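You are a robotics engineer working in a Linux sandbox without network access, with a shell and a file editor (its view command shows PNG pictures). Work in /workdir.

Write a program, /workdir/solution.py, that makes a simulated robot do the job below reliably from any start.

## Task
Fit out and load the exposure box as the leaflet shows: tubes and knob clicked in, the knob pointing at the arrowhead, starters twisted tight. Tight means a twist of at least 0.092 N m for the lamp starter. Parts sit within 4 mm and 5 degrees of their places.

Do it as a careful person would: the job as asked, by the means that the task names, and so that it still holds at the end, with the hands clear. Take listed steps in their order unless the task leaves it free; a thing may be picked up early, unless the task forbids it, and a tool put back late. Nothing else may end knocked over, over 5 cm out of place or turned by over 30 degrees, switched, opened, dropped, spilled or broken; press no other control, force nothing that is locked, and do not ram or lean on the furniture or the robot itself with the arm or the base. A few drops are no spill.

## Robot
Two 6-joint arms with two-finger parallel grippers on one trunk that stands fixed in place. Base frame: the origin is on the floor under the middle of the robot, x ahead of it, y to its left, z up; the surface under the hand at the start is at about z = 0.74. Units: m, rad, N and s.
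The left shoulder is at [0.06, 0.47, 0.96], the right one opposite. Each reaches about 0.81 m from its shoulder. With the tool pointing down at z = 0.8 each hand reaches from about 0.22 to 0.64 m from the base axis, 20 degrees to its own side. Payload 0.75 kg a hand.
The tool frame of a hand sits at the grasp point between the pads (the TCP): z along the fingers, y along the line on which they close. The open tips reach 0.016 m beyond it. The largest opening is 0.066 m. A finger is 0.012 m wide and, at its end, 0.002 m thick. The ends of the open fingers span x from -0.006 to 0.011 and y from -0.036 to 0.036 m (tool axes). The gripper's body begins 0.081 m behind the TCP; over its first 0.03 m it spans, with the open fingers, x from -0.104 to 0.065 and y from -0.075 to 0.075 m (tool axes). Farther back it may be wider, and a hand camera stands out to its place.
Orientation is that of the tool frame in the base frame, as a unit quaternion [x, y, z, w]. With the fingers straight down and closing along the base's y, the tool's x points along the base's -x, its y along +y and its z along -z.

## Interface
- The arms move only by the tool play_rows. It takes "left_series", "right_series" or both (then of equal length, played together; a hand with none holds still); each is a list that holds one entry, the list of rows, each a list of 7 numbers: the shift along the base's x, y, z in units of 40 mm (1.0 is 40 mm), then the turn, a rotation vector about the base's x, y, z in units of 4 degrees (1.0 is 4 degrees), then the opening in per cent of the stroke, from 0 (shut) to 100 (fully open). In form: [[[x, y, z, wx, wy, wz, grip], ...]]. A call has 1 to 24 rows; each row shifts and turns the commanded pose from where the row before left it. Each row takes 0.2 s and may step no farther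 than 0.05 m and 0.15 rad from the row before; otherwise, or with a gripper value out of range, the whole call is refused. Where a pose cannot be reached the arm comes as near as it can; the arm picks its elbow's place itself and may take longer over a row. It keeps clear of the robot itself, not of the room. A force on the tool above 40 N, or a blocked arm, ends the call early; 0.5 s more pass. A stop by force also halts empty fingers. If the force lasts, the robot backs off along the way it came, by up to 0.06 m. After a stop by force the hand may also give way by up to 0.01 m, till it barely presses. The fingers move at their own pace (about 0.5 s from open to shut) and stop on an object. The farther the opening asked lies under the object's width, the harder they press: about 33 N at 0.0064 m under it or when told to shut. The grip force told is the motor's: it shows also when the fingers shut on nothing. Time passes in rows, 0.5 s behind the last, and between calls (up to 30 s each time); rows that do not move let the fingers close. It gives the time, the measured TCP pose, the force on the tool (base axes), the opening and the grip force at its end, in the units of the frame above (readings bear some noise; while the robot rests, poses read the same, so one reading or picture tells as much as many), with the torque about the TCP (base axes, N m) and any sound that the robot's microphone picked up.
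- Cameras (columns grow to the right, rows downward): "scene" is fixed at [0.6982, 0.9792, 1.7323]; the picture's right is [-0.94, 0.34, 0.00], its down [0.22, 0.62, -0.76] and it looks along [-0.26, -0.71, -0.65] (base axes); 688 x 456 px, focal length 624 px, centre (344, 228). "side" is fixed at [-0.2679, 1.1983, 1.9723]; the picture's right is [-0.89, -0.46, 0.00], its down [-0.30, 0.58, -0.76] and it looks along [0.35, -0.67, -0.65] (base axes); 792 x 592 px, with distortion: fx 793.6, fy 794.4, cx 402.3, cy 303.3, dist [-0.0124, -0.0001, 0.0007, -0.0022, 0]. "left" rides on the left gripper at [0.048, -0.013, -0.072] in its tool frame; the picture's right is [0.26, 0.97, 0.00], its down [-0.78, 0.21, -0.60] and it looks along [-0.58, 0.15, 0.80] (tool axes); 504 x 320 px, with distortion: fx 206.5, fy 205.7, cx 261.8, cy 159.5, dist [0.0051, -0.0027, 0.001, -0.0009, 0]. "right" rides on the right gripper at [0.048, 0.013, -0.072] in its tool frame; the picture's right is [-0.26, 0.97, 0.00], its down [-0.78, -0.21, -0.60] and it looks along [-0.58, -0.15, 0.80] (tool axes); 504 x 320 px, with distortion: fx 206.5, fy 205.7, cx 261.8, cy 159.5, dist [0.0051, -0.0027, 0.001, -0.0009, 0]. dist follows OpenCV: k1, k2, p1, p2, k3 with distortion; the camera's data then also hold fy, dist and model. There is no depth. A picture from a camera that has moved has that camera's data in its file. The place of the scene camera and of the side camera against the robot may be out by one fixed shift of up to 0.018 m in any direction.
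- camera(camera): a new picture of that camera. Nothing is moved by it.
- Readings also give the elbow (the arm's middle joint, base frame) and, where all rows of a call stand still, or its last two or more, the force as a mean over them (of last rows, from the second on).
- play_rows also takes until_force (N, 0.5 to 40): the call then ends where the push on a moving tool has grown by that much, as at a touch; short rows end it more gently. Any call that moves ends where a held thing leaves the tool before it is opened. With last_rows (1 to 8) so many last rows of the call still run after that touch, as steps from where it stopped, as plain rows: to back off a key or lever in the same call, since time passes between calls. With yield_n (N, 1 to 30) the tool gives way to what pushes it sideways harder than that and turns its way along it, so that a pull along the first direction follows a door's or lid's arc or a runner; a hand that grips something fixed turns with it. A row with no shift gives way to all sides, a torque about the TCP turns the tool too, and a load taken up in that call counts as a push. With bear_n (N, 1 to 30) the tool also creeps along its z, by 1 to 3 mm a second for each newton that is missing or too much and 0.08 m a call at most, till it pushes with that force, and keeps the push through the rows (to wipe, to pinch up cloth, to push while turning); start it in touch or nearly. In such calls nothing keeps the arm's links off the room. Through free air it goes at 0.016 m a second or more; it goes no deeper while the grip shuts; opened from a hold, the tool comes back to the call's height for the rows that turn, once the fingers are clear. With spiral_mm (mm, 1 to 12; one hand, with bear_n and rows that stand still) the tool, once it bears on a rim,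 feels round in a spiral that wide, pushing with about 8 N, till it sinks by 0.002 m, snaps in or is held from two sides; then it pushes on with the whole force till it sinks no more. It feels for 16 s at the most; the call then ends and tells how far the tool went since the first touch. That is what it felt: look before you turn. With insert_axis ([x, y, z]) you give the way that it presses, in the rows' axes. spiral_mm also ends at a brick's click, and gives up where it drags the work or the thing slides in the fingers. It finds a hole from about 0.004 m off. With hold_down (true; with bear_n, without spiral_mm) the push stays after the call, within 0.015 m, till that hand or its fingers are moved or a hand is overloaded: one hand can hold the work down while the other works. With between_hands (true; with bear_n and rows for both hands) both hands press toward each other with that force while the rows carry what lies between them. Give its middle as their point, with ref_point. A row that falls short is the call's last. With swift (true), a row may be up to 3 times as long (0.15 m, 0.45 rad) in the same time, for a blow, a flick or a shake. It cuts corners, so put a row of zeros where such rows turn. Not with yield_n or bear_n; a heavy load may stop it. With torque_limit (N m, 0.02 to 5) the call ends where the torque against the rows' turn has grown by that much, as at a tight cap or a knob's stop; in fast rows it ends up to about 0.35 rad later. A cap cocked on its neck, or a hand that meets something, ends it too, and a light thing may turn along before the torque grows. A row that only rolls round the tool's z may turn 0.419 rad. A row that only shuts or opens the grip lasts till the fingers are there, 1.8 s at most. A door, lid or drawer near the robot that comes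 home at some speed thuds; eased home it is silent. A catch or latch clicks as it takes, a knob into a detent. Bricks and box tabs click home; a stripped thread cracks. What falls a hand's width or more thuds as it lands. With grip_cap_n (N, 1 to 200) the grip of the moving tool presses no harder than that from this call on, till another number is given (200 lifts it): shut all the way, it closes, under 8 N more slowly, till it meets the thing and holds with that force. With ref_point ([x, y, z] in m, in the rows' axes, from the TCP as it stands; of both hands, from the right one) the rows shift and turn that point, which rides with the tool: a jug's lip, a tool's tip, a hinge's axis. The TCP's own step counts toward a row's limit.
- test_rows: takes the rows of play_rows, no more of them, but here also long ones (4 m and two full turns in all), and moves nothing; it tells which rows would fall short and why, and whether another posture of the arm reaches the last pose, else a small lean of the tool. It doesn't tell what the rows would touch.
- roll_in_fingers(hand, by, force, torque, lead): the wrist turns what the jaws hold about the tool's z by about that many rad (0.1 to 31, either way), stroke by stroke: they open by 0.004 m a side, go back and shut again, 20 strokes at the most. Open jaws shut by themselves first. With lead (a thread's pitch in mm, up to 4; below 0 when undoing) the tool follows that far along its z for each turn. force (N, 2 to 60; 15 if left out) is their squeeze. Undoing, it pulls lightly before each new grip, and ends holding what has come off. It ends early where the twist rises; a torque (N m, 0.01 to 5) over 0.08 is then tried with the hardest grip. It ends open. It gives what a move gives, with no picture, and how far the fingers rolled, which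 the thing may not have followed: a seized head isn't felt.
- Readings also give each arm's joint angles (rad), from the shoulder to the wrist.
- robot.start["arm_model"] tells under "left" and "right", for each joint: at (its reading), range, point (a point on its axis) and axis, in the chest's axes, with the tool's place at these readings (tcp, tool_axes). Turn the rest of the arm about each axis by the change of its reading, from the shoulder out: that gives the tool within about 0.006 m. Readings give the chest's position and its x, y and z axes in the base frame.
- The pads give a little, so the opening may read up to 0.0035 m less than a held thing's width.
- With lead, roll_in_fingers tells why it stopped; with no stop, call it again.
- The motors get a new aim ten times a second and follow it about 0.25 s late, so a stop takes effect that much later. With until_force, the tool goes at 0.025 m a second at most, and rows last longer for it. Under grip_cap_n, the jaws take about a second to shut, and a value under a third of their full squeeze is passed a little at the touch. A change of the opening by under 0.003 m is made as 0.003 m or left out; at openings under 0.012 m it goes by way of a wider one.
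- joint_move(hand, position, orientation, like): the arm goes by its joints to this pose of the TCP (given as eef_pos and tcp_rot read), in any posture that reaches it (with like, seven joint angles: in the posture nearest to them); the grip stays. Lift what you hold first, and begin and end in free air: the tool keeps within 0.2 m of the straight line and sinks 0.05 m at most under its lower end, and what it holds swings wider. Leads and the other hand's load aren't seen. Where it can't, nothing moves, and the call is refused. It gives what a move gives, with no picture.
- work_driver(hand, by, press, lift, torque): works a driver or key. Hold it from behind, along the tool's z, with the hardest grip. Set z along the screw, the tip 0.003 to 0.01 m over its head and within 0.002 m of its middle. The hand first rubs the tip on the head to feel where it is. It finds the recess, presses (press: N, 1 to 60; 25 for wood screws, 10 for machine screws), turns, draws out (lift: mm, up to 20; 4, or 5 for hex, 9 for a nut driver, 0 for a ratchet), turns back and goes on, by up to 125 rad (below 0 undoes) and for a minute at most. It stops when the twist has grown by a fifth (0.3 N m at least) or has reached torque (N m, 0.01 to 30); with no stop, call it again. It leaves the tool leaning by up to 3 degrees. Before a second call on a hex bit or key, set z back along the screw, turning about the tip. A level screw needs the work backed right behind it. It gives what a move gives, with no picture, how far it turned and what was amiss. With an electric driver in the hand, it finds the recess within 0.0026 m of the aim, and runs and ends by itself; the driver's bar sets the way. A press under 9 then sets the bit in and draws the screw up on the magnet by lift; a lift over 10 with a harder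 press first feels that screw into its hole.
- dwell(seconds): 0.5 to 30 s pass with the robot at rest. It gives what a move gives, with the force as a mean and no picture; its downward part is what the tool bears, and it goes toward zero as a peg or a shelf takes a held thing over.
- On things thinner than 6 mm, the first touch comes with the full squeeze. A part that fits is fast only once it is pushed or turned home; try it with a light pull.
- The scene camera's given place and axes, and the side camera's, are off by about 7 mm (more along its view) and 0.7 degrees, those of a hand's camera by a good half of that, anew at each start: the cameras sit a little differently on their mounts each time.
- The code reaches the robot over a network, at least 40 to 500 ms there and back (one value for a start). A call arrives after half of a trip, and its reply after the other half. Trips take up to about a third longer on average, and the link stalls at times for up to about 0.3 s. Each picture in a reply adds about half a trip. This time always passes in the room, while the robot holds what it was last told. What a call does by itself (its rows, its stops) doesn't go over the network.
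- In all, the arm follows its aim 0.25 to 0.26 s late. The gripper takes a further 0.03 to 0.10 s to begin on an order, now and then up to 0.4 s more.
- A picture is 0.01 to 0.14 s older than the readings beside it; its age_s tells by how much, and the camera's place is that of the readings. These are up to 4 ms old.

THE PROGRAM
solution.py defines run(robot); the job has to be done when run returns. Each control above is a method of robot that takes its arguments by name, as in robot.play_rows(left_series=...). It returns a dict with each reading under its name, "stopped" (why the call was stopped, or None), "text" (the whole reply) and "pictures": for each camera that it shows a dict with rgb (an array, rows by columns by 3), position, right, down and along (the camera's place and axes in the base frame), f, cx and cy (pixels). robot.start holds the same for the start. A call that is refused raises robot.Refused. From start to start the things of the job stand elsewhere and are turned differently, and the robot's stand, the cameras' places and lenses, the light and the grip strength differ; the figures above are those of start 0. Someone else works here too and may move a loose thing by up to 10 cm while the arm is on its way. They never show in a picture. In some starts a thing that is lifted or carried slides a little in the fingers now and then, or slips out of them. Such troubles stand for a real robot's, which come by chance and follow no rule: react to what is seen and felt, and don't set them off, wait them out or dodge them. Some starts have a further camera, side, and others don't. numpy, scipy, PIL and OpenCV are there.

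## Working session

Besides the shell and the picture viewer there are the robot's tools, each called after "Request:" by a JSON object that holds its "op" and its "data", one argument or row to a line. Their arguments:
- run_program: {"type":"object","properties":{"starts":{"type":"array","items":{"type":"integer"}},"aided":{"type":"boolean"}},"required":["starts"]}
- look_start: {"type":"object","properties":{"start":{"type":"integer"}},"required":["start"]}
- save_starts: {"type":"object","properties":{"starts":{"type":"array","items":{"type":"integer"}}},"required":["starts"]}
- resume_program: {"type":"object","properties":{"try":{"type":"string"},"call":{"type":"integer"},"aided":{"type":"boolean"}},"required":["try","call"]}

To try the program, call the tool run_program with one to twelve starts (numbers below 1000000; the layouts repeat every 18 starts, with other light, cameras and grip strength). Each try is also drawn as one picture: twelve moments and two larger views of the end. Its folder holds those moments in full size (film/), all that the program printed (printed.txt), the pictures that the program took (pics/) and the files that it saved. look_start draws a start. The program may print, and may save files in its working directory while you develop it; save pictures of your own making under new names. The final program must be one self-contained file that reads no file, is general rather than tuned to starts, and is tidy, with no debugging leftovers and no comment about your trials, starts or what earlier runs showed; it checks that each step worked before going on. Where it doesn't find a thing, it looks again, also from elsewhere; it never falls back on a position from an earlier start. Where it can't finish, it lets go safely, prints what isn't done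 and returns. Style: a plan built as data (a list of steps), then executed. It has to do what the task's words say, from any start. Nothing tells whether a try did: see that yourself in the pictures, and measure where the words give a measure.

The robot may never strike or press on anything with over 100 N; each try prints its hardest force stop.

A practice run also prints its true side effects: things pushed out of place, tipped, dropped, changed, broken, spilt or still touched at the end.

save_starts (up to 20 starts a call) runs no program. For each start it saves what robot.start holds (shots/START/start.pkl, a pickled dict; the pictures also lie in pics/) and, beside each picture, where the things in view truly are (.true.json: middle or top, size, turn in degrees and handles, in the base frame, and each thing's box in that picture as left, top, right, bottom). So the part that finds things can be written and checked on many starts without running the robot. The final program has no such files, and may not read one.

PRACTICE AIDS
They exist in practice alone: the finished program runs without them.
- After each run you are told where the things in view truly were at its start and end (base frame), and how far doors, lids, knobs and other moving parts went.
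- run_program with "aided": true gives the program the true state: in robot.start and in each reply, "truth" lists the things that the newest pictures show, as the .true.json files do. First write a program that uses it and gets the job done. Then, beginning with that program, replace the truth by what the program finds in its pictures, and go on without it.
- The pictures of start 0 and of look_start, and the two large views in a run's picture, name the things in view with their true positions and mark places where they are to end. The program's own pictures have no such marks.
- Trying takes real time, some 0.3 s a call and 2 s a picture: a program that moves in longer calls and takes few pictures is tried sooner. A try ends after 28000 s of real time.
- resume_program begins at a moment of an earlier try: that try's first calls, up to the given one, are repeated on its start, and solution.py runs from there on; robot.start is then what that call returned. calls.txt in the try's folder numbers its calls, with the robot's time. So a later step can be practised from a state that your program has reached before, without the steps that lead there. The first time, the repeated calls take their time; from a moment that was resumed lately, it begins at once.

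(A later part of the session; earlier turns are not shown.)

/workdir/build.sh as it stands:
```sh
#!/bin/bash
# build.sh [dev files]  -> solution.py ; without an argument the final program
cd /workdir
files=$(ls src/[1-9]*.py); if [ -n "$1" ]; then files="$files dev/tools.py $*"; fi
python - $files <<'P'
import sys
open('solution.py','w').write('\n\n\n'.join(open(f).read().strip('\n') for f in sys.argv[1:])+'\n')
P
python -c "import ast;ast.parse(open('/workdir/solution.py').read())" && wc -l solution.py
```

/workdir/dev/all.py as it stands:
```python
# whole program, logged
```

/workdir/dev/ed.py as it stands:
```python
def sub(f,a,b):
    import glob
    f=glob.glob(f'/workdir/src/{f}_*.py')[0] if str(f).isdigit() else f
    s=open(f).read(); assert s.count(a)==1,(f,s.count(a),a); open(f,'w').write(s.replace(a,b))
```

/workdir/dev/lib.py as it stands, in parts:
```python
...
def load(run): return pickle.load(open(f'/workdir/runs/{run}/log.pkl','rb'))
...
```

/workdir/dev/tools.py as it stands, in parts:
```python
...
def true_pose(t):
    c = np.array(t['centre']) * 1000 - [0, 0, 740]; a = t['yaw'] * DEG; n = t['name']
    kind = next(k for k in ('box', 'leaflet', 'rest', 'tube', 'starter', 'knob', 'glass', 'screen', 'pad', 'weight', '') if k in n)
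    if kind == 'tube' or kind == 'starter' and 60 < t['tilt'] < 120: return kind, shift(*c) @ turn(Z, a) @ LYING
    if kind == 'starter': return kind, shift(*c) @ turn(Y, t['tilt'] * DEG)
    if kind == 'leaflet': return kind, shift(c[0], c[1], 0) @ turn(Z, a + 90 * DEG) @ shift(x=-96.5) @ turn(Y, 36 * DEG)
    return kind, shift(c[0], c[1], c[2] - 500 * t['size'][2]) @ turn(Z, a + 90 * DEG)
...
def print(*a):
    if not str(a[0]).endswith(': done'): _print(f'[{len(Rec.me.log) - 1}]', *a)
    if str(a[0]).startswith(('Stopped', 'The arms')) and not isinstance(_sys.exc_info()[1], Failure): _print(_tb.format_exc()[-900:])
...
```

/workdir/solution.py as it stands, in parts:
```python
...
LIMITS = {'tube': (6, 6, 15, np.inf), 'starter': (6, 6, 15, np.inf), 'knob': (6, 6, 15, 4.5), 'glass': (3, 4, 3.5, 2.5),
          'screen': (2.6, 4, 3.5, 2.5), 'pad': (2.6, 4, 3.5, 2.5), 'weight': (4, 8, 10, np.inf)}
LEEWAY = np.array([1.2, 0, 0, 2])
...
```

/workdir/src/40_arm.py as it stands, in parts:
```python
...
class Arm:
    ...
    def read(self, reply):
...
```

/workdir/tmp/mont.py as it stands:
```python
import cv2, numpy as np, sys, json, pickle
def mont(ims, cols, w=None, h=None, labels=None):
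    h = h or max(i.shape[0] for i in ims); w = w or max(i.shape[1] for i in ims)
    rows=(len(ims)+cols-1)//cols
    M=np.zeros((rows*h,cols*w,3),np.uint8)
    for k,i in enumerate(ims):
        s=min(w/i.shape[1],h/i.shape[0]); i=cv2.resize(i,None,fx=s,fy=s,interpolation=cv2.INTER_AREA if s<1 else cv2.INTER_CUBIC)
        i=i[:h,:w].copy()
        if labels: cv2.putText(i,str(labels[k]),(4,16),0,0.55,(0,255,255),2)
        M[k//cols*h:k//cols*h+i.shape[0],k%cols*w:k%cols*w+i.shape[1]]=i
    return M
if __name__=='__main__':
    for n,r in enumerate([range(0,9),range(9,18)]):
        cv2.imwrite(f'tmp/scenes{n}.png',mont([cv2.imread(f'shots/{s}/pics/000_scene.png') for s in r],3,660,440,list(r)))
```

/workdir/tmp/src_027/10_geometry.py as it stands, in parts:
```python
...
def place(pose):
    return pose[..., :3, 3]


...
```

Request:
{"op": "run_program", "data": {
  "starts": [200,204,207,208,209,210],
  "aided": true
}}

```text
start 200: the program ran to its end; ended at 1087 s after 585 calls; force stops 0; side effects: none; picture: runs/030_start200/film.png
truly, at the start (base frame, m): framed glass middle [0.612, 0.403, 0.749], turned 145.0 degrees; pink coated screen middle [0.369, 0.373, 0.754], turned -78.0 degrees; pressure pad middle [0.335, -0.187, 0.765], turned -88.0 degrees; red ring weight middle [0.337, -0.34, 0.75], turned -173.0 degrees; red ring weight middle [0.38, -0.44, 0.75], turned -30.0 degrees; lamp tube middle [0.552, -0.251, 0.753], turned -68.0 degrees; lamp starter middle [0.464, -0.145, 0.75], turned 67.0 degrees; lamp tube middle [0.586, -0.237, 0.753], turned -68.0 degrees; lamp starter middle [0.421, -0.289, 0.75], turned 151.0 degrees; lamp tube middle [0.619, -0.223, 0.753], turned -68.0 degrees; lamp starter middle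 [0.489, -0.242, 0.758], turned -97.0 degrees; timer knob middle [0.509, -0.367, 0.748], turned -20.0 degrees; tube rest middle [0.586, -0.237, 0.746], turned -68.0 degrees; exposure box middle [0.485, 0.051, 0.767], turned -90.0 degrees
truly, at the end (base frame, m): framed glass middle [0.485, 0.099, 0.795], turned -90.0 degrees; pink coated screen middle [0.485, 0.1, 0.805], turned -90.0 degrees; pressure pad middle [0.485, 0.101, 0.818], turned -91.0 degrees; red ring weight middle [0.485, 0.143, 0.824], turned -140.0 degrees; red ring weight middle [0.485, 0.059, 0.824], turned 142.0 degrees; lamp tube middle [0.443, 0.1, 0.762], turned 90.0 degrees; lamp starter middle [0.54, -0.042, 0.78], turned 143.0 degrees; lamp tube middle [0.485, 0.1, 0.762], turned 90.0 degrees; lamp starter middle [0.45, -0.042, 0.78], turned -170.0 degrees; lamp tube middle [0.527, 0.1, 0.762], turned 90.0 degrees; lamp starter middle [0.495, -0.042, 0.78], turned 166.0 degrees; timer knob middle [0.427, -0.083, 0.783], turned -90.0 degrees
[477] pad, attempt 1: the pad slipped from the fingers
time 1086.7 cpu 97 calls 586

start 204: the program ran to its end; ended at 1125 s after 596 calls; force stops 0; side effects: none; picture: runs/030_start204/film.png
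truly, at the start (base frame, m): framed glass middle [0.701, 0.44, 0.749], turned 157.0 degrees; pink coated screen middle [0.417, 0.52, 0.754], turned 114.0 degrees; pressure pad middle [0.343, -0.192, 0.765], turned 106.0 degrees; red ring weight middle [0.539, -0.321, 0.75], turned -105.0 degrees; red ring weight middle [0.337, 0.077, 0.75], turned -70.0 degrees; lamp tube middle [0.554, -0.2, 0.753], turned -86.0 degrees; lamp starter middle [0.442, -0.133, 0.75], turned 56.0 degrees; lamp tube middle [0.59, -0.197, 0.753], turned -86.0 degrees; lamp starter middle [0.596, -0.1, 0.75], turned -173.0 degrees; lamp tube middle [0.689, -0.226, 0.748], turned 93.0 degrees; lamp starter middle [0.494, -0.23, 0.75], turned 98.0 degrees; timer knob middle [0.44, -0.292, 0.748], turned 98.0 degrees; exposure box middle [0.485, 0.101, 0.767], turned -90.0 degrees; tube rest middle [0.59, -0.197, 0.746], turned -86.0 degrees
truly, at the end (base frame, m): framed glass middle [0.484, 0.151, 0.795], turned -90.0 degrees; pink coated screen middle [0.485, 0.151, 0.805], turned -90.0 degrees; pressure pad middle [0.486, 0.15, 0.818], turned 90.0 degrees; red ring weight middle [0.486, 0.192, 0.824], turned -70.0 degrees; red ring weight middle [0.486, 0.107, 0.824], turned -98.0 degrees; lamp tube middle [0.527, 0.15, 0.762], turned -90.0 degrees; lamp starter middle [0.495, 0.008, 0.78], turned 52.0 degrees; lamp tube middle [0.485, 0.15, 0.762], turned -90.0 degrees; lamp starter middle [0.54, 0.008, 0.78], turned 79.0 degrees; lamp tube middle [0.443, 0.15, 0.762], turned 90.0 degrees; lamp starter middle [0.45, 0.008, 0.78], turned 167.0 degrees; timer knob middle [0.427, -0.033, 0.783], turned -90.0 degrees
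[80] tube 1, attempt 1: the fingers did not shut on the tube
[94] tube 1, attempt 2: the fingers did not shut on the tube
time 1125.2 cpu 95 calls 597

start 207: the program ran to its end; ended at 891 s after 490 calls; force stops 0; side effects: none; picture: runs/030_start207/film.png
truly, at the start (base frame, m): framed glass middle [0.571, 0.321, 0.749], turned 144.0 degrees; pink coated screen middle [0.335, 0.23, 0.754], turned -70.0 degrees; pressure pad middle [0.255, -0.338, 0.765], turned -83.0 degrees; red ring weight middle [0.287, -0.533, 0.75], turned -75.0 degrees; red ring weight middle [0.555, -0.506, 0.75], turned 139.0 degrees; lamp tube middle [0.431, -0.303, 0.753], turned -95.0 degrees; lamp starter middle [0.262, -0.2, 0.75], turned -80.0 degrees; lamp tube middle [0.467, -0.306, 0.753], turned -95.0 degrees; lamp starter middle [0.344, -0.274, 0.75], turned -167.0 degrees; lamp tube middle [0.503, -0.309, 0.753], turned -95.0 degrees; lamp starter middle [0.366, -0.369, 0.75], turned -102.0 degrees; timer knob middle [0.449, -0.418, 0.748], turned -163.0 degrees; exposure box middle [0.385, -0.049, 0.767], turned -90.0 degrees; tube rest middle [0.467, -0.306, 0.746], turned -95.0 degrees; exposure leaflet middle [0.656, -0.05, 0.873], turned -92.0 degrees
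truly, at the end (base frame, m): framed glass middle [0.384, 0.0, 0.795], turned -90.0 degrees; pink coated screen middle [0.385, 0.001, 0.805], turned -90.0 degrees; pressure pad middle [0.385, 0.001, 0.818], turned -90.0 degrees; red ring weight middle [0.385, -0.041, 0.824], turned -9.0 degrees; red ring weight middle [0.385, 0.044, 0.824], turned -155.0 degrees; lamp tube middle [0.427, 0.0, 0.762], turned -90.0 degrees; lamp starter middle [0.395, -0.142, 0.78], turned -160.0 degrees; lamp tube middle [0.385, 0.0, 0.762], turned -90.0 degrees; lamp starter middle [0.44, -0.142, 0.78], turned -151.0 degrees; lamp tube middle [0.343, 0.0, 0.762], turned -90.0 degrees; lamp starter middle [0.35, -0.142, 0.78], turned -164.0 degrees; timer knob middle [0.327, -0.183, 0.783], turned -90.0 degrees; tube rest middle [0.467, -0.306, 0.746], turned -96.0 degrees
[411] pad, attempt 1: the pad is 6.2 mm and 0.6 degrees off
time 890.6 cpu 86 calls 491

start 208: the program ran to its end; ended at 925 s after 521 calls; force stops 0; side effects: none; picture: runs/030_start208/film.png
truly, at the start (base frame, m): framed glass middle [0.557, 0.468, 0.749], turned -117.0 degrees; pink coated screen middle [0.334, 0.392, 0.754], turned -71.0 degrees; pressure pad middle [0.295, -0.228, 0.765], turned -90.0 degrees; red ring weight middle [0.32, -0.408, 0.75], turned 51.0 degrees; red ring weight middle [0.284, -0.022, 0.75], turned -174.0 degrees; lamp tube middle [0.474, -0.252, 0.748], turned -87.0 degrees; lamp starter middle [0.529, -0.196, 0.758], turned -106.0 degrees; lamp tube middle [0.632, -0.235, 0.753], turned -78.0 degrees; lamp starter middle [0.405, -0.179, 0.758], turned -79.0 degrees; lamp tube middle [0.667, -0.227, 0.753], turned -78.0 degrees;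 lamp starter middle [0.382, -0.322, 0.75], turned -112.0 degrees; timer knob middle [0.272, -0.343, 0.748], turned -83.0 degrees; exposure box middle [0.435, 0.051, 0.767], turned -90.0 degrees; exposure leaflet middle [0.729, 0.09, 0.873], turned -98.0 degrees
truly, at the end (base frame, m): framed glass middle [0.436, 0.1, 0.795], turned -90.0 degrees; pink coated screen middle [0.437, 0.102, 0.805], turned -89.0 degrees; pressure pad middle [0.437, 0.102, 0.818], turned 92.0 degrees; red ring weight middle [0.438, 0.06, 0.824], turned -78.0 degrees; red ring weight middle [0.435, 0.144, 0.824], turned -127.0 degrees; lamp tube middle [0.477, 0.1, 0.762], turned 90.0 degrees; lamp starter middle [0.49, -0.042, 0.78], turned 179.0 degrees; lamp tube middle [0.435, 0.1, 0.762], turned 90.0 degrees; lamp starter middle [0.445, -0.042, 0.78], turned -159.0 degrees; lamp tube middle [0.393, 0.1, 0.762], turned -90.0 degrees; lamp starter middle [0.4, -0.042, 0.78], turned -180.0 degrees; timer knob middle [0.377, -0.083, 0.783], turned -90.0 degrees
[163] tube 3, attempt 1: the fingers met something at the tube
[431] weight 1, attempt 1: the weight slipped from the fingers
[448] weight 1, attempt 2: the weight slipped from the fingers
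time 924.6 cpu 81 calls 522

start 209: the program ran to its end; ended at 1135 s after 549 calls; force stops 0; side effects: none; picture: runs/030_start209/film.png
truly, at the start (base frame, m): framed glass middle [0.66, 0.432, 0.749], turned 13.0 degrees; pink coated screen middle [0.417, 0.383, 0.754], turned -75.0 degrees; pressure pad middle [0.353, -0.217, 0.765], turned -2.0 degrees; red ring weight middle [0.326, -0.421, 0.75], turned 73.0 degrees; red ring weight middle [0.461, -0.309, 0.75], turned -157.0 degrees; lamp tube middle [0.55, -0.211, 0.753], turned -100.0 degrees; lamp starter middle [0.424, -0.123, 0.75], turned 28.0 degrees; lamp tube middle [0.585, -0.217, 0.753], turned -100.0 degrees; lamp starter middle [0.545, -0.106, 0.75], turned -171.0 degrees; lamp tube middle [0.621, -0.223, 0.753], turned -100.0 degrees; lamp starter middle [0.449, -0.194, 0.758], turned -88.0 degrees; timer knob middle [0.344, -0.319, 0.748], turned 178.0 degrees; exposure box middle [0.485, 0.101, 0.767], turned -90.0 degrees; tube rest middle [0.586, -0.217, 0.746], turned -100.0 degrees
truly, at the end (base frame, m): framed glass middle [0.486, 0.15, 0.795], turned -90.0 degrees; pink coated screen middle [0.484, 0.15, 0.805], turned -90.0 degrees; pressure pad middle [0.485, 0.15, 0.818], turned -90.0 degrees; red ring weight middle [0.485, 0.108, 0.824], turned 119.0 degrees; red ring weight middle [0.485, 0.192, 0.824], turned -112.0 degrees; lamp tube middle [0.527, 0.15, 0.762], turned -90.0 degrees; lamp starter middle [0.495, 0.008, 0.78], turned -169.0 degrees; lamp tube middle [0.485, 0.15, 0.762], turned -90.0 degrees; lamp starter middle [0.54, 0.008, 0.78], turned -108.0 degrees; lamp tube middle [0.443, 0.15, 0.762], turned -90.0 degrees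; lamp starter middle [0.45, 0.008, 0.78], turned -174.0 degrees; timer knob middle [0.427, -0.033, 0.783], turned -90.0 degrees
time 1135.3 cpu 80 calls 550

start 210: the program ran to its end; ended at 972 s after 554 calls; force stops 0; side effects: none; picture: runs/030_start210/film.png
truly, at the start (base frame, m): framed glass middle [0.61, 0.496, 0.749], turned -46.0 degrees; pink coated screen middle [0.363, 0.429, 0.754], turned 68.0 degrees; pressure pad middle [0.307, -0.213, 0.765], turned -88.0 degrees; red ring weight middle [0.359, -0.345, 0.75], turned 100.0 degrees; red ring weight middle [0.543, -0.314, 0.75], turned -105.0 degrees; lamp tube middle [0.47, -0.159, 0.753], turned -93.0 degrees; lamp starter middle [0.364, -0.094, 0.758], turned -99.0 degrees; lamp tube middle [0.506, -0.161, 0.753], turned -93.0 degrees; lamp starter middle [0.275, -0.099, 0.75], turned -10.0 degrees; lamp tube middle [0.542, -0.163, 0.753], turned -93.0 degrees; lamp starter middle [0.479, -0.286, 0.75], turned -84.0 degrees; timer knob middle [0.4, -0.265, 0.748], turned 1.0 degrees; exposure box middle [0.435, 0.101, 0.767], turned -90.0 degrees; tube rest middle [0.507, -0.161, 0.746], turned -93.0 degrees; exposure leaflet middle [0.703, 0.119, 0.873], turned -97.0 degrees
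truly, at the end (base frame, m): framed glass middle [0.436, 0.149, 0.795], turned -90.0 degrees; pink coated screen middle [0.436, 0.15, 0.805], turned -90.0 degrees; pressure pad middle [0.436, 0.151, 0.818], turned -90.0 degrees; red ring weight middle [0.436, 0.109, 0.824], turned 136.0 degrees; red ring weight middle [0.437, 0.192, 0.824], turned -65.0 degrees; lamp tube middle [0.477, 0.15, 0.762], turned -89.0 degrees; lamp starter middle [0.491, 0.008, 0.78], turned 111.0 degrees; lamp tube middle [0.435, 0.15, 0.762], turned -90.0 degrees; lamp starter middle [0.446, 0.008, 0.78], turned 164.0 degrees; lamp tube middle [0.393, 0.15, 0.762], turned -90.0 degrees; lamp starter middle [0.401, 0.008, 0.78], turned 175.0 degrees; timer knob middle [0.378, -0.033, 0.783], turned -90.0 degrees
[372] glass, attempt 1: the glass slipped from the fingers
time 972.2 cpu 88 calls 555
```

```bash
cd /workdir; python dev/tr.py 030_start204 66 112 | cut -c1-210; python dev/tr.py 030_start208 155 172 | cut -c1-210
```

```text
66 l look>travel (428.2,283.9,256.0) err(-0.2,-0.7,2.3)
67 l survey>look
68 l look>travel (304.1,422.0,221.0) err(-0.5,0.3,-2.7)
69 l survey>look
70 l look>travel (318.2,282.8,247.4) err(0.8,-1.3,0.2)
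71 l survey>look
72 l look>travel (275.0,61.9,223.8) err(0.4,0.2,0.1)
73 l survey>look
74 l survey>travel (317.0,471.3,311.9) err(-2.3,1.0,0.2) leg ('right', 0, 16, 10, ([ 554., -200.,   12.]), ([310.,   5.,   9.]), False)
75 r hover>travel (553.5,-197.4,73.2) err(1.7,-0.6,0.0)
76 r fetch>hover
77 r close_on>glide (553.0,-193.7,45.6) err(0.5,1.7,-0.6) F(-13,-6,2) g27.9
78 r settle>nudge (552.4,-195.5,45.4) err(-0.1,-0.1,-0.1) F(-2,-1,-0) g27.9
79 r close_on>glide (552.3,-194.9,21.5) err(-0.2,0.5,-0.8) F(1,1,3) g28.2
80 r fetch>close_on>grip (553.5,-194.7,21.5) F(3,1,8) g20.7 SETBACK the fingers did not shut on the tube
81 r clear_hands>grip (554.3,-194.6,22.1) F(0,1,0) g30.6
82 r clear_hands>glide (555.1,-194.5,62.3) err(0.8,0.1,0.1) F(-0,1,-6) g30.6
83 r look>travel (431.4,63.9,223.5) err(0.6,-1.8,-6.6)
84 r take_stock>look box 485.1 102.7
85 r look>travel (531.0,-193.2,162.6) err(-1.8,1.2,6.7)
86 r take_stock>look leg ('right', 0, 16, 10, ([ 561., -198.,   13.]), ([310.,   5.,   9.]), False)
88 r hover>travel (561.6,-201.2,74.3) err(1.9,-0.4,0.7)
89 r fetch>hover
90 r close_on>glide (557.4,-202.0,44.7) err(-1.4,-1.3,-3.0) F(-3,-2,4) g27.5
91 r settle>glide (561.7,-198.3,51.5) err(2.9,2.4,3.7) F(4,2,-5) g27.5
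92 r settle>glide (558.2,-199.7,50.8) err(-0.6,1.0,-0.6) F(16,9,-5) g27.5
93 r close_on>glide (557.4,-201.9,23.1) err(-1.4,-1.2,-0.7) F(-1,-0,4) g27.5
94 r fetch>close_on>grip (558.7,-200.9,23.4) F(8,5,8) g19.7 SETBACK the fingers did not shut on the tube
95 r clear_hands>grip (559.9,-201.9,25.2) F(1,1,2) g30.3
96 r clear_hands>glide (558.8,-202.5,64.6) err(-1.1,-0.5,-0.5) F(-2,0,-6) g30.3
97 r look>travel (443.7,56.2,229.6) err(-0.5,0.5,-1.5)
98 r take_stock>look box 485.1 102.7
99 r look>travel (546.0,-213.1,158.8) err(-0.1,0.3,2.4)
100 r take_stock>look leg ('right', 1, 16, 16, ([ 557., -195.,   10.]), ([310.,   5.,   9.]), False)
102 r hover>travel (557.8,-194.8,70.5) err(-1.1,-0.6,-0.3)
103 r fetch>hover
104 r close_on>glide (558.2,-197.9,46.4) err(0.5,-0.7,-1.3) F(-19,-8,2) g27.2
105 r close_on>glide (559.8,-197.1,25.8) err(2.1,0.1,2.1) F(-23,-11,4) g27.2
106 r fetch>close_on>grip (560.1,-196.4,26.4) F(-11,-4,4) g14.6
107 r lift_out>glide (561.9,-195.4,53.1) err(1.8,1.0,1.8) F(6,3,-5) g14.6 held(559.8,-196.8,38.9) true(559.7,-196.1,39.0) 21
108 r set_down>travel (305.7,5.6,51.4) err(-3.7,-0.5,-1.9)
109 r fetch>set_down>look_in_hand inhand(-0.5,-0.0,0.0)(-0.0,-0.2,-0.1) est-true(-1.3,0.5,-0.9) tilt30.0
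110 r set_down>glide (308.5,6.8,31.0) err(-1.1,1.0,-0.3) F(-7,-11,3) g14.6 held(308.9,6.0,16.7) true(309.3,5.4,17.0) 30
111 r set_down>glide (309.9,5.6,20.5) err(0.3,-0.1,-0.8) F(1,3,3) g14.6 held(310.3,4.9,6.2) true(311.3,5.4,8.0) 30
112 r relax>glide (309.7,5.7,20.5) err(-0.1,0.1,0.0) F(3,6,-1) g14.6 held(310.1,5.0,6.2) true(311.3,5.4,8.0) 30
155 l relax>glide (438.4,98.1,31.1) err(-0.7,-0.8,0.0) F(-6,6,-8) g14.5 held(438.6,101.7,19.7) true(438.9,102.4,22.0) 9
156 l click_in>let_go>grip (437.9,98.6,31.6) F(-5,5,-2) g22.5 held(438.1,102.3,20.2) true(438.9,101.4,22.0) 9
157 l let_go>glide (438.3,99.1,81.0) err(0.4,0.5,-0.6) F(-1,2,-6) g22.5
158 l  seen(0.3,0.3,-0.7) misfit 0.1 -0.1 0.3 | -0.1 -0.0 0.1 leg ('right', 0, 16, 30, ([ 675., -225.,   14.]), ([280.,  50.,   9.]), False)
159 l make_way>travel (321.5,472.7,316.4) err(-2.1,0.5,1.0)
160 r hover>travel (671.8,-222.6,75.8) err(2.8,0.4,2.1)
161 r fetch>hover
162 r close_on>glide (672.0,-216.7,49.5) err(0.6,0.2,2.3) F(-10,-4,2) g27.5
163 r close_on>glide (675.5,-214.6,29.6) err(4.1,2.4,6.4) F(-17,-6,8) g27.3 SETBACK the fingers met something at the tube
164 r clear_hands>grip (677.8,-213.7,31.4) F(-15,-7,6) g37.2
165 r clear_hands>glide (678.4,-213.5,72.7) err(0.6,0.2,1.3) F(9,4,-6) g37.4
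166 r look>travel (394.4,19.1,231.2) err(-1.4,2.4,-0.6)
167 r take_stock>look box 439.2 52.4
168 r look>travel (623.3,-207.4,147.4) err(0.1,-2.9,-0.4)
169 r take_stock>look leg ('right', 9, 16, 23, ([ 682., -223.,    9.]), ([280.,  50.,   9.]), False)
171 r hover>travel (678.4,-226.7,69.4) err(-1.0,2.9,-0.2)
172 r fetch>hover
```

```bash
cd /workdir && cat tmp/slips.py; python dev/tr.py 030_start207 pad | cut -c1-210 | grep -v nudge | head -40; cat > tmp/t119.py <<'E'
exec(open('/workdir/dev/lib.py').read())
np.set_printoptions(precision=1)
for run in sorted(os.listdir('/workdir/runs')):
    if run<'028': continue
    try: log=load(run)
    except Exception: continue
    for i,(n,kw,r,t) in enumerate(log):
        if t.get('step')=='centring' and any('misfit' in x for x in t.get('notes',[])):
            M=np.array([[float(v) for v in x.split()[1:] if v!='|'] for x in t['notes'] if 'misfit' in x])
            T={}
            for e in log[:i+1]:
                for x in e[2].get('truth',[]): T[true_pose(x)[0]]=x
            b=np.array(T['box']['centre'][:2])*1000+(0,49)
            o=f'{run} {i}'
            for k,m in (('pad',M[:3]),('screen',M[3:6])):
                o+=f" | {k} est {m.mean(0)[[0,1,5]]} sd {m.std(0)[[0,1,5]]} true {np.array(T[k]['centre'][:2])*1000-b} {(T[k]['yaw']+180)%180-90:.0f}"
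            print(o)
E
python tmp/t119.py
```

```text
exec(open('/workdir/dev/lib.py').read())
for run in sorted(r for r in os.listdir('/workdir/runs') if r[:3]>='017'):
    try: log=load(run)
    except Exception: continue
    for i,(n,kw,r,t) in enumerate(log):
        if 'left the tool' in (r.get('stopped') or '') or 'held thing' in (r.get('stopped') or ''):
            k=t.get('held') and t['held'][0]
            T=[(x['name'],np.round(np.array(x['centre'])*1000-[0,0,740]),x['tilt']) for e in log[i:i+1] for x in e[2].get('truth',[]) if k and k in x['name']]
            print(run,i,t['step'],'>'.join(t['stack'][-5:-2]),k,np.round(place(t['pose'])),r['stopped'][:100],[l for l in r['text'].split('\n') if l.startswith('heard')])
387 l make_way>travel (319.8,476.7,313.5) err(-1.0,1.0,-1.9)
388 r hover>travel (264.4,-333.6,89.7) err(2.3,0.3,-3.3)
389 r fetch>hover
390 r close_on>glide (261.1,-333.8,65.4) err(-1.3,0.7,-2.3) F(3,2,3) g31.9
392 r close_on>glide (263.0,-334.0,43.7) err(0.6,0.5,0.0) F(2,2,5) g31.9
393 r fetch>close_on>grip (263.2,-334.4,43.1) F(4,4,15) g15.4
394 r lift_out>glide (263.2,-334.8,68.8) err(-0.0,-0.3,0.7) F(-1,-2,-9) g15.4 held(259.4,-335.4,26.3) true(259.8,-335.1,25.0) 0 yaw7/7
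395 r lower_into>travel (393.3,6.6,147.6) err(0.9,2.0,4.1)
396 r lower_into>glide (392.1,3.5,127.7) err(-0.3,-1.2,0.3) F(-0,-0,2) g15.4 held(388.3,3.3,85.3) true(387.2,3.5,85.0) 0 yaw0/0
397 r lower_into>look_in_hand seen(0.2,-0.4,-0.0) inhand(0.5,0.2,-0.4)(-0.2,0.5,0.3) est-true(0.6,-0.0,0.7) tilt0.0
399 r sinks_in>glide (392.2,4.4,117.6) err(-0.6,0.2,1.5) F(4,4,2) g15.4 held(388.3,4.4,75.5) true(387.2,4.5,75.0) 1 yaw1/1
400 r sinks_in>glide (392.2,4.4,109.8) err(-0.6,0.2,0.7) F(0,1,1) g15.4 held(388.2,4.3,67.7) true(387.2,4.5,68.0) 1 yaw1/1
401 r sinks_in>glide (392.3,4.5,96.3) err(-0.4,0.3,2.7) F(2,5,6) g15.4 held(388.4,4.6,54.2) true(387.2,4.5,54.0) 1 yaw1/1
402 r centre_in>glide (391.7,5.0,100.1) err(-0.6,0.5,1.8) F(-1,-3,-8) g15.4 held(387.6,5.1,58.0) true(387.2,4.5,58.0) 0 yaw1/1
408 r centre_in>let_go>grip (391.0,1.6,103.4) F(-6,-8,-3) g22.3 held(386.7,0.9,61.3) true(387.2,2.5,53.0) 0 yaw0/0
409 r let_go>glide (389.5,-0.4,153.9) err(-1.4,-1.9,0.5) F(-1,-3,-6) g22.3
410 r look>travel (402.5,-10.8,223.3) err(-2.7,0.5,3.6)
411 r look seen(0.1,-0.4,-0.2) misfit -2.3 -2.3 5.3 | -0.5 0.2 -0.0 SETBACK the pad is 6.2 mm and 0.6 degrees off
412 r clear_hands>grip (402.3,-10.4,225.1) F(17,19,4) g32.2
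413 r clear_hands>glide (396.2,-15.9,262.8) err(-1.9,-0.9,0.3) F(8,8,-1) g32.2
414 r look>travel (410.0,-53.7,245.8) err(1.5,1.6,-3.9)
415 r take_stock>look box 388.4 -45.5
416 r look>travel (400.9,-17.4,240.9) err(0.0,-2.1,1.2)
417 r take_stock>look leg ('left', 0, 14, 2, ([386.,   1.,  57.]), ([389.,   5.,  53.]), True)
418 r make_way>travel (326.5,-464.3,314.5) err(1.1,-1.9,-2.2)
419 l hover>travel (388.5,-0.6,151.2) err(-0.2,-3.8,1.5)
420 l fetch>hover
421 l close_on>glide (389.5,3.4,122.3) err(-0.2,0.5,0.1) F(-14,18,-2) g32.2
422 l close_on>glide (389.3,2.1,98.8) err(-0.3,-0.8,0.6) F(3,-4,4) g32.2
423 l fetch>close_on>grip (389.0,2.5,98.2) F(-5,8,4) g15.4
424 l lift_out>glide (388.6,3.4,121.3) err(-0.4,0.9,-1.9) F(0,2,-8) g15.4 held(385.0,2.3,78.4) true(386.2,2.5,77.0) 0 yaw0/0
425 l lower_into>travel (390.7,4.6,144.1) err(-0.3,-0.0,0.1)
426 l lower_into>glide (390.7,4.9,129.0) err(-0.2,0.2,1.0) F(2,-4,2) g15.4 held(388.4,4.9,86.0) true(388.2,4.5,84.0) 2 yaw0/0
427 l lower_into>look_in_hand seen(-0.4,-0.2,-0.5) inhand(-0.6,-0.0,0.3)(-0.2,-0.6,-0.0) est-true(0.8,0.3,1.7) tilt2.0
434 l sinks_in>glide (389.7,5.8,114.6) err(-0.6,1.2,-2.1) F(1,-2,3) g15.4 held(387.2,5.9,71.4) true(387.2,6.5,70.0) 2 yaw0/0
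435 l sinks_in>glide (388.7,7.4,104.9) err(-1.7,2.7,-4.8) F(-8,12,1) g15.4 held(385.7,8.0,61.7) true(386.2,7.5,61.0) 2 yaw0/0
436 l sinks_in>glide (390.9,4.1,98.4) err(0.5,-0.5,4.2) F(9,-11,15) g15.4 held(388.6,4.2,55.2) true(388.2,4.5,53.0) 0 yaw0/0
437 l centre_in>glide (390.8,4.3,102.0) err(-0.1,0.1,1.5) F(-2,4,-7) g15.4 held(388.4,4.4,58.7) true(388.2,4.5,57.0) 0 yaw0/0
439 l centre_in>let_go>grip (390.4,2.4,105.2) F(-1,2,0) g22.3 held(387.9,2.2,62.0) true(387.2,2.5,53.0) 0 yaw0/-0
440 l let_go>glide (390.8,3.2,156.3) err(0.4,0.9,1.0) F(-2,4,-6) g22.3
028_start201 490 | pad est [0.4 2.7 0.7] sd [0.1 0.6 0. ] true [1. 3.] 0 | screen est [0.2 1.2 0.9] sd [0.1 0.4 0.1] true [1. 1.] 1
028_start201 523 | pad est [0.6 0.7 0. ] sd [0.  0.6 0. ] true [1. 1.] 0 | screen est [1.3 0.9 0.6] sd [0.2 1.3 0.1] true [1. 0.] 0
028_start202 547 | pad est [ 0.3  2.6 -1.3] sd [0.4 0.8 0.2] true [-1.  2.] -1 | screen est [ 0.6  1.5 -0.4] sd [0.2 0.1 0.1] true [0. 2.] -1
028_start203 616 | pad est [1.2 1.1 0.3] sd [0.8 1.3 0.1] true [2. 2.] 0 | screen est [1.2 1.2 0.6] sd [0.1 0.3 0. ] true [1. 1.] 0
028_start204 714 | pad est [ 2.4  4.8 -0.2] sd [0.7 0.9 0.1] true [3. 4.] -1 | screen est [2.7 3.6 0.1] sd [0.6 1.3 0.1] true [3. 3.] 0
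028_start204 746 | pad est [1.  0.1 0.2] sd [0.7 0.9 0.3] true [ 1. -1.] 0 | screen est [ 0.2 -1.4  0.3] sd [1.  1.  0.2] true [ 0. -1.] 0
028_start205 440 | pad est [1.6 2.2 1.5] sd [0.2 0.5 0. ] true [2. 2.] 1 | screen est [ 0.8 -0.1  1.1] sd [0.1 0.5 0. ] true [ 1. -1.] 1
028_start205 469 | pad est [-1.8  2.1  0.3] sd [0.3 0.4 0.2] true [-2.  2.] 0 | screen est [-1.5 -0.4  0.2] sd [0.8 1.7 0.1] true [-2.  0.] 0
030_start200 582 | pad est [-0.1  2.  -0.9] sd [0.4 0.7 0.1] true [0. 1.] -1 | screen est [-0.2  0.2 -0.2] sd [0.4 0.4 0.1] true [0. 0.] 0
030_start204 593 | pad est [ 1.3 -0.4 -0.1] sd [0.5 0.5 0.2] true [1. 0.] 0 | screen est [0.2 1.9 0.3] sd [0.4 1.3 0.2] true [0. 1.] 0
030_start207 487 | pad est [-0.5  1.3 -0.1] sd [0.4 0.5 0.1] true [0. 1.] 0 | screen est [0.2 1.8 0.1] sd [0.4 1.3 0.1] true [0. 1.] 0
030_start208 518 | pad est [1.  2.1 2. ] sd [0.6 0.7 0.5] true [2. 2.] 2 | screen est [1.2 2.  1. ] sd [0.2 0.2 0.1] true [2. 2.] 1
030_start209 546 | pad est [-0.4  0.7  0.1] sd [0.4 0.6 0. ] true [0. 0.] 0 | screen est [0.1 0.6 0. ] sd [0.9 0.6 0.1] true [-1.  0.] 0
030_start210 551 | pad est [ 0.4  1.  -0.4] sd [0.4 0.4 0.1] true [1. 1.] 0 | screen est [ 0.6  1.  -0.1] sd [0.4 1.  0.1] true [1. 0.] 0
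```

```bash
cd /workdir && python dev/tr.py 030_start207 401 409 | cut -c1-210; python dev/tr.py 030_start207 436 445 | cut -c1-210; cat > tmp/t120.py <<'E'
exec(open('/workdir/dev/lib.py').read())
np.set_printoptions(precision=1)
# true pad / screen offsets at the end of each step
for run in sorted(os.listdir('/workdir/runs')):
    if run<'027' or run[:3]=='029': continue
    try: log=load(run)
    except Exception: continue
    T={};o=run[4:]+' ';last=None
    for i,(n,kw,r,t) in enumerate(log):
        if t.get('step')!=last and last in('screen','pad','weight 1','weight 2'):
            b=np.array(T['box']['centre'][:2])*1000+(0,49)
            o+=f"| {last}: "+' '.join(f"{k[0]}{(np.array(T[k]['centre'][:2])*1000-b).round().astype(int)}" for k in(('screen',) if last=='screen' else ('screen','pad')))
        last=t.get('step')
        for x in r.get('truth',[]): T[true_pose(x)[0]]=x
        if 'centre_in' in t.get('stack',[]) and 'grip' in t['stack'] and t['held']: o+=f" (drop {place(t['pose']@t['held'][1])[2]-(51 if t['held'][0]=='screen' else 53):.0f})"
    print(o)
E
python tmp/t120.py; python tmp/slips.py | cut -c1-150 | tail -32
```

```text
401 r sinks_in>glide (392.3,4.5,96.3) err(-0.4,0.3,2.7) F(2,5,6) g15.4 held(388.4,4.6,54.2) true(387.2,4.5,54.0) 1 yaw1/1
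402 r centre_in>glide (391.7,5.0,100.1) err(-0.6,0.5,1.8) F(-1,-3,-8) g15.4 held(387.6,5.1,58.0) true(387.2,4.5,58.0) 0 yaw1/1
403 r settle>nudge (391.5,3.0,100.1) err(-0.9,-0.3,-0.0) F(-3,-4,-5) g15.4 held(387.3,2.6,58.0) true(386.2,2.5,58.0) 1 yaw0/0
404 r settle>nudge (393.5,5.2,103.7) err(1.1,1.9,3.6) F(3,6,-1) g15.4 held(389.7,5.2,61.5) true(389.2,5.5,62.0) 1 yaw0/0
405 r settle>nudge (392.6,3.9,103.4) err(0.2,0.5,-0.3) F(9,12,-2) g15.4 held(388.6,3.7,61.2) true(388.2,3.5,61.0) 1 yaw0/0
406 r settle>nudge (392.6,3.9,103.4) err(0.2,0.5,-0.0) F(7,12,-1) g15.4 held(388.6,3.7,61.2) true(387.2,3.5,61.0) 1 yaw0/0
407 r settle>nudge (392.3,3.5,102.8) err(-0.1,0.2,-0.6) F(7,11,-1) g15.4 held(388.3,3.2,60.6) true(387.2,3.5,60.0) 1 yaw0/0
408 r centre_in>let_go>grip (391.0,1.6,103.4) F(-6,-8,-3) g22.3 held(386.7,0.9,61.3) true(387.2,2.5,53.0) 0 yaw0/0
409 r let_go>glide (389.5,-0.4,153.9) err(-1.4,-1.9,0.5) F(-1,-3,-6) g22.3
436 l sinks_in>glide (390.9,4.1,98.4) err(0.5,-0.5,4.2) F(9,-11,15) g15.4 held(388.6,4.2,55.2) true(388.2,4.5,53.0) 0 yaw0/0
437 l centre_in>glide (390.8,4.3,102.0) err(-0.1,0.1,1.5) F(-2,4,-7) g15.4 held(388.4,4.4,58.7) true(388.2,4.5,57.0) 0 yaw0/0
438 l settle>nudge (389.9,3.2,104.1) err(-0.4,-0.3,2.1) F(-10,15,-3) g15.4 held(387.2,3.1,60.8) true(387.2,2.5,60.0) 0 yaw0/-0
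439 l centre_in>let_go>grip (390.4,2.4,105.2) F(-1,2,0) g22.3 held(387.9,2.2,62.0) true(387.2,2.5,53.0) 0 yaw0/-0
440 l let_go>glide (390.8,3.2,156.3) err(0.4,0.9,1.0) F(-2,4,-6) g22.3
441 l look>travel (402.5,15.8,213.0) err(-2.0,-0.1,-0.8)
442 l look seen(-0.3,-0.1,-1.1) misfit -0.5 0.2 0.6 | -0.8 -0.1 -0.1 leg ('right', 1, 44, 12, ([ 560., -504.,    0.]), ([388.,  46.,  74.]), True)
443 l make_way>travel (321.5,477.7,312.7) err(0.8,1.9,-2.7)
444 r hover>travel (564.8,-505.7,69.9) err(3.5,-1.5,-0.6)
445 r fetch>hover
start111  (drop 3)| screen: s[0 0] (drop 6)| pad: s[0 0] p[-1  1]| weight 1: s[ 0 -1] p[-1  0]| weight 2: s[1 1] p[0 1] (drop 1) (drop 2)
start116  (drop 3)| screen: s[0 1] (drop 5)| pad: s[1 1] p[0 1]| weight 1: s[0 1] p[-1  0]| weight 2: s[1 1] p[0 0] (drop 3) (drop 3)
start119  (drop 3)| screen: s[0 0] (drop 6)| pad: s[0 0] p[ 0 -1]| weight 1: s[0 0] p[ 0 -1]| weight 2: s[-1  0] p[ 0 -1] (drop -1) (drop -0)
start121  (drop 2)| screen: s[0 0] (drop 9)| pad: s[0 0] p[0 0]| weight 1: s[0 0] p[0 0]| weight 2: s[0 0] p[1 0] (drop 1) (drop 1)
start123  (drop 4)| screen: s[1 0] (drop 6)| pad: s[1 0] p[0 0]| weight 1: s[1 0] p[1 0]| weight 2: s[1 0] p[1 0] (drop -0) (drop 1)
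start125  (drop 2)| screen: s[0 1] (drop 13)| pad: s[0 1] p[0 0]| weight 1: s[0 1] p[-1  0]| weight 2: s[1 2] p[1 2] (drop 2) (drop 0)
start200 
start201  (drop 6)| screen: s[1 0] (drop 9)| pad: s[0 1] p[0 2]| weight 1: s[0 1] p[0 2]| weight 2: s[1 1] p[1 3] (drop -0)
start202  (drop 2)| screen: s[-1  2] (drop 5)| pad: s[0 1] p[-1  2]| weight 1: s[0 1] p[0 1]| weight 2: s[0 2] p[-1  2]
start203  (drop 9) (drop 4)| screen: s[ 0 -1] (drop 1)| pad: s[ 0 -1] p[-1 -1]| weight 1: s[ 0 -1] p[ 0 -1]| weight 2: s[1 1] p[2 2]
start204  (drop 8) (drop 8) (drop 12)| screen: s[0 3] (drop 15)| pad: s[3 3] p[1 3]| weight 1: s[3 3] p[3 4]| weight 2: s[3 3] p[3 4] (drop 0)
start205  (drop 10)| screen: s[ 0 -2] (drop 11)| pad: s[ 0 -2] p[0 1]| weight 1: s[ 1 -1] p[2 1]| weight 2: s[ 1 -1] p[2 2] (drop 0)
start200  (drop 2)| screen: s[0 0] (drop 4)| pad: s[ 1 -1] p[0 1]| weight 1: s[ 1 -1] p[1 1]| weight 2: s[0 0] p[0 1]
start204  (drop 3)| screen: s[0 1] (drop 4)| pad: s[0 1] p[1 0]| weight 1: s[0 1] p[1 0]| weight 2: s[0 1] p[1 0]
start207  (drop 4)| screen: s[1 1] (drop 8) (drop 9)| pad: s[0 0] p[-1 -1]| weight 1: s[0 1] p[0 1]| weight 2: s[0 1] p[0 1]
start208  (drop 3)| screen: s[0 1] (drop 4)| pad: s[0 1] p[0 0]| weight 1: s[0 1] p[0 1]| weight 2: s[2 2] p[2 2]
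start209  (drop 5)| screen: s[0 0] (drop 4)| pad: s[0 0] p[0 0]| weight 1: s[0 0] p[0 0]| weight 2: s[-1  0] p[0 0]
start210  (drop 2)| screen: s[0 0] (drop 3)| pad: s[1 0] p[0 0]| weight 1: s[1 0] p[1 1]| weight 2: s[1 0] p[1 1]
018_start20 79 tube 1 carry_out>fetch>close_on None [ 626. -212.   26.] stopped in row 1 (right hand): the held thing left the tool; the commanded pos
022_start36 81 glass 0 carry_out>lower_into>travel glass [296.  14. 187.] stopped in row 24 (left hand): the held thing left the tool; the commanded p
023_start36 192 glass 3 run>main>travel glass [326.  37. 214.] stopped in row 7 (left hand): the held thing left the tool; the commanded pose is now t
023_start53 91 glass 0 run>main>travel glass [598. 281.  72.] stopped in row 5 (left hand): the held thing left the tool; the commanded pose is now th
024_start64 205 tube 3 push_till_click>relax>glide None [401.  96.  56.] stopped in row 3 (left hand): the held thing left the tool; the commanded pos
024_start68 492 weight 1 carry_out>lower_into>travel weight [286.  14. 150.] stopped in row 5 (left hand): the held thing left the tool; the commanded
024_start68 538 weight 2 carry_out>lower_into>travel weight [288.  10. 120.] stopped in row 5 (left hand): the held thing left the tool; the commanded
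025_start74 455 glass carry_out>lower_into>travel glass [462. 183. 125.] stopped in row 6 (left hand): the held thing left the tool; the commanded pos
025_start79 630 weight 2 carry_out>fetch>close_on None [373. -11.  93.] stopped in row 1 (left hand): the held thing left the tool; the commanded pose
025_start84 771 weight 2 lower_into>travel>travel weight [291. -52. 142.] stopped in row 6 (left hand): the held thing left the tool; the commanded po
026_start98 154 weight 1 fetch>lift_out>glide weight [ 307. -154.   50.] stopped in row 4 (right hand): the held thing left the tool; the commanded po
026_start98 230 weight 2 put_in>lower_into>travel weight [246. -62. 154.] stopped in row 6 (left hand): the held thing left the tool; the commanded po
028_start202 431 pad fetch>set_down>travel pad [ 300. -119.  120.] stopped in row 6 (right hand): the held thing left the tool; the commanded pose is 
028_start202 510 weight 2 put_in>lower_into>travel weight [ 431. -355.  134.] stopped in row 5 (right hand): the held thing left the tool; the command
028_start203 409 glass put_in>lower_into>travel glass [371. 109. 128.] stopped in row 1 (left hand): the held thing left the tool; the commanded pose 
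028_start203 523 pad put_in>lower_into>travel pad [301.  36. 149.] stopped in row 6 (left hand): the held thing left the tool; the commanded pose is n
030_start200 477 pad put_in>lower_into>travel pad [413.  68. 155.] stopped in row 9 (left hand): the held thing left the tool; the commanded pose is n
030_start208 431 weight 1 put_in>lower_into>travel weight [292.  -8. 150.] stopped in row 6 (left hand): the held thing left the tool; the commanded p
030_start208 448 weight 1 fetch>set_down>travel weight [290. -17.  64.] stopped in row 4 (right hand): the held thing left the tool; the commanded pos
030_start210 371 glass fetch>lift_out>glide glass [574. 439.  54.] stopped in row 4 (left hand): the held thing left the tool; the commanded pose is n
```

```bash
cd /workdir && python - <<'E'
exec(open('dev/ed.py').read())
sub(85,"'pad': (2.6, 4, 3.5, 2.5)","'pad': (2.4, 4, 3.5, 1.6)")
E
./build.sh && cp solution.py tmp/solution_030.py && rm -rf tmp/src_030 && cp -r src tmp/src_030; ./build.sh dev/all.py
```

```text
2014 solution.py
2098 solution.py
```

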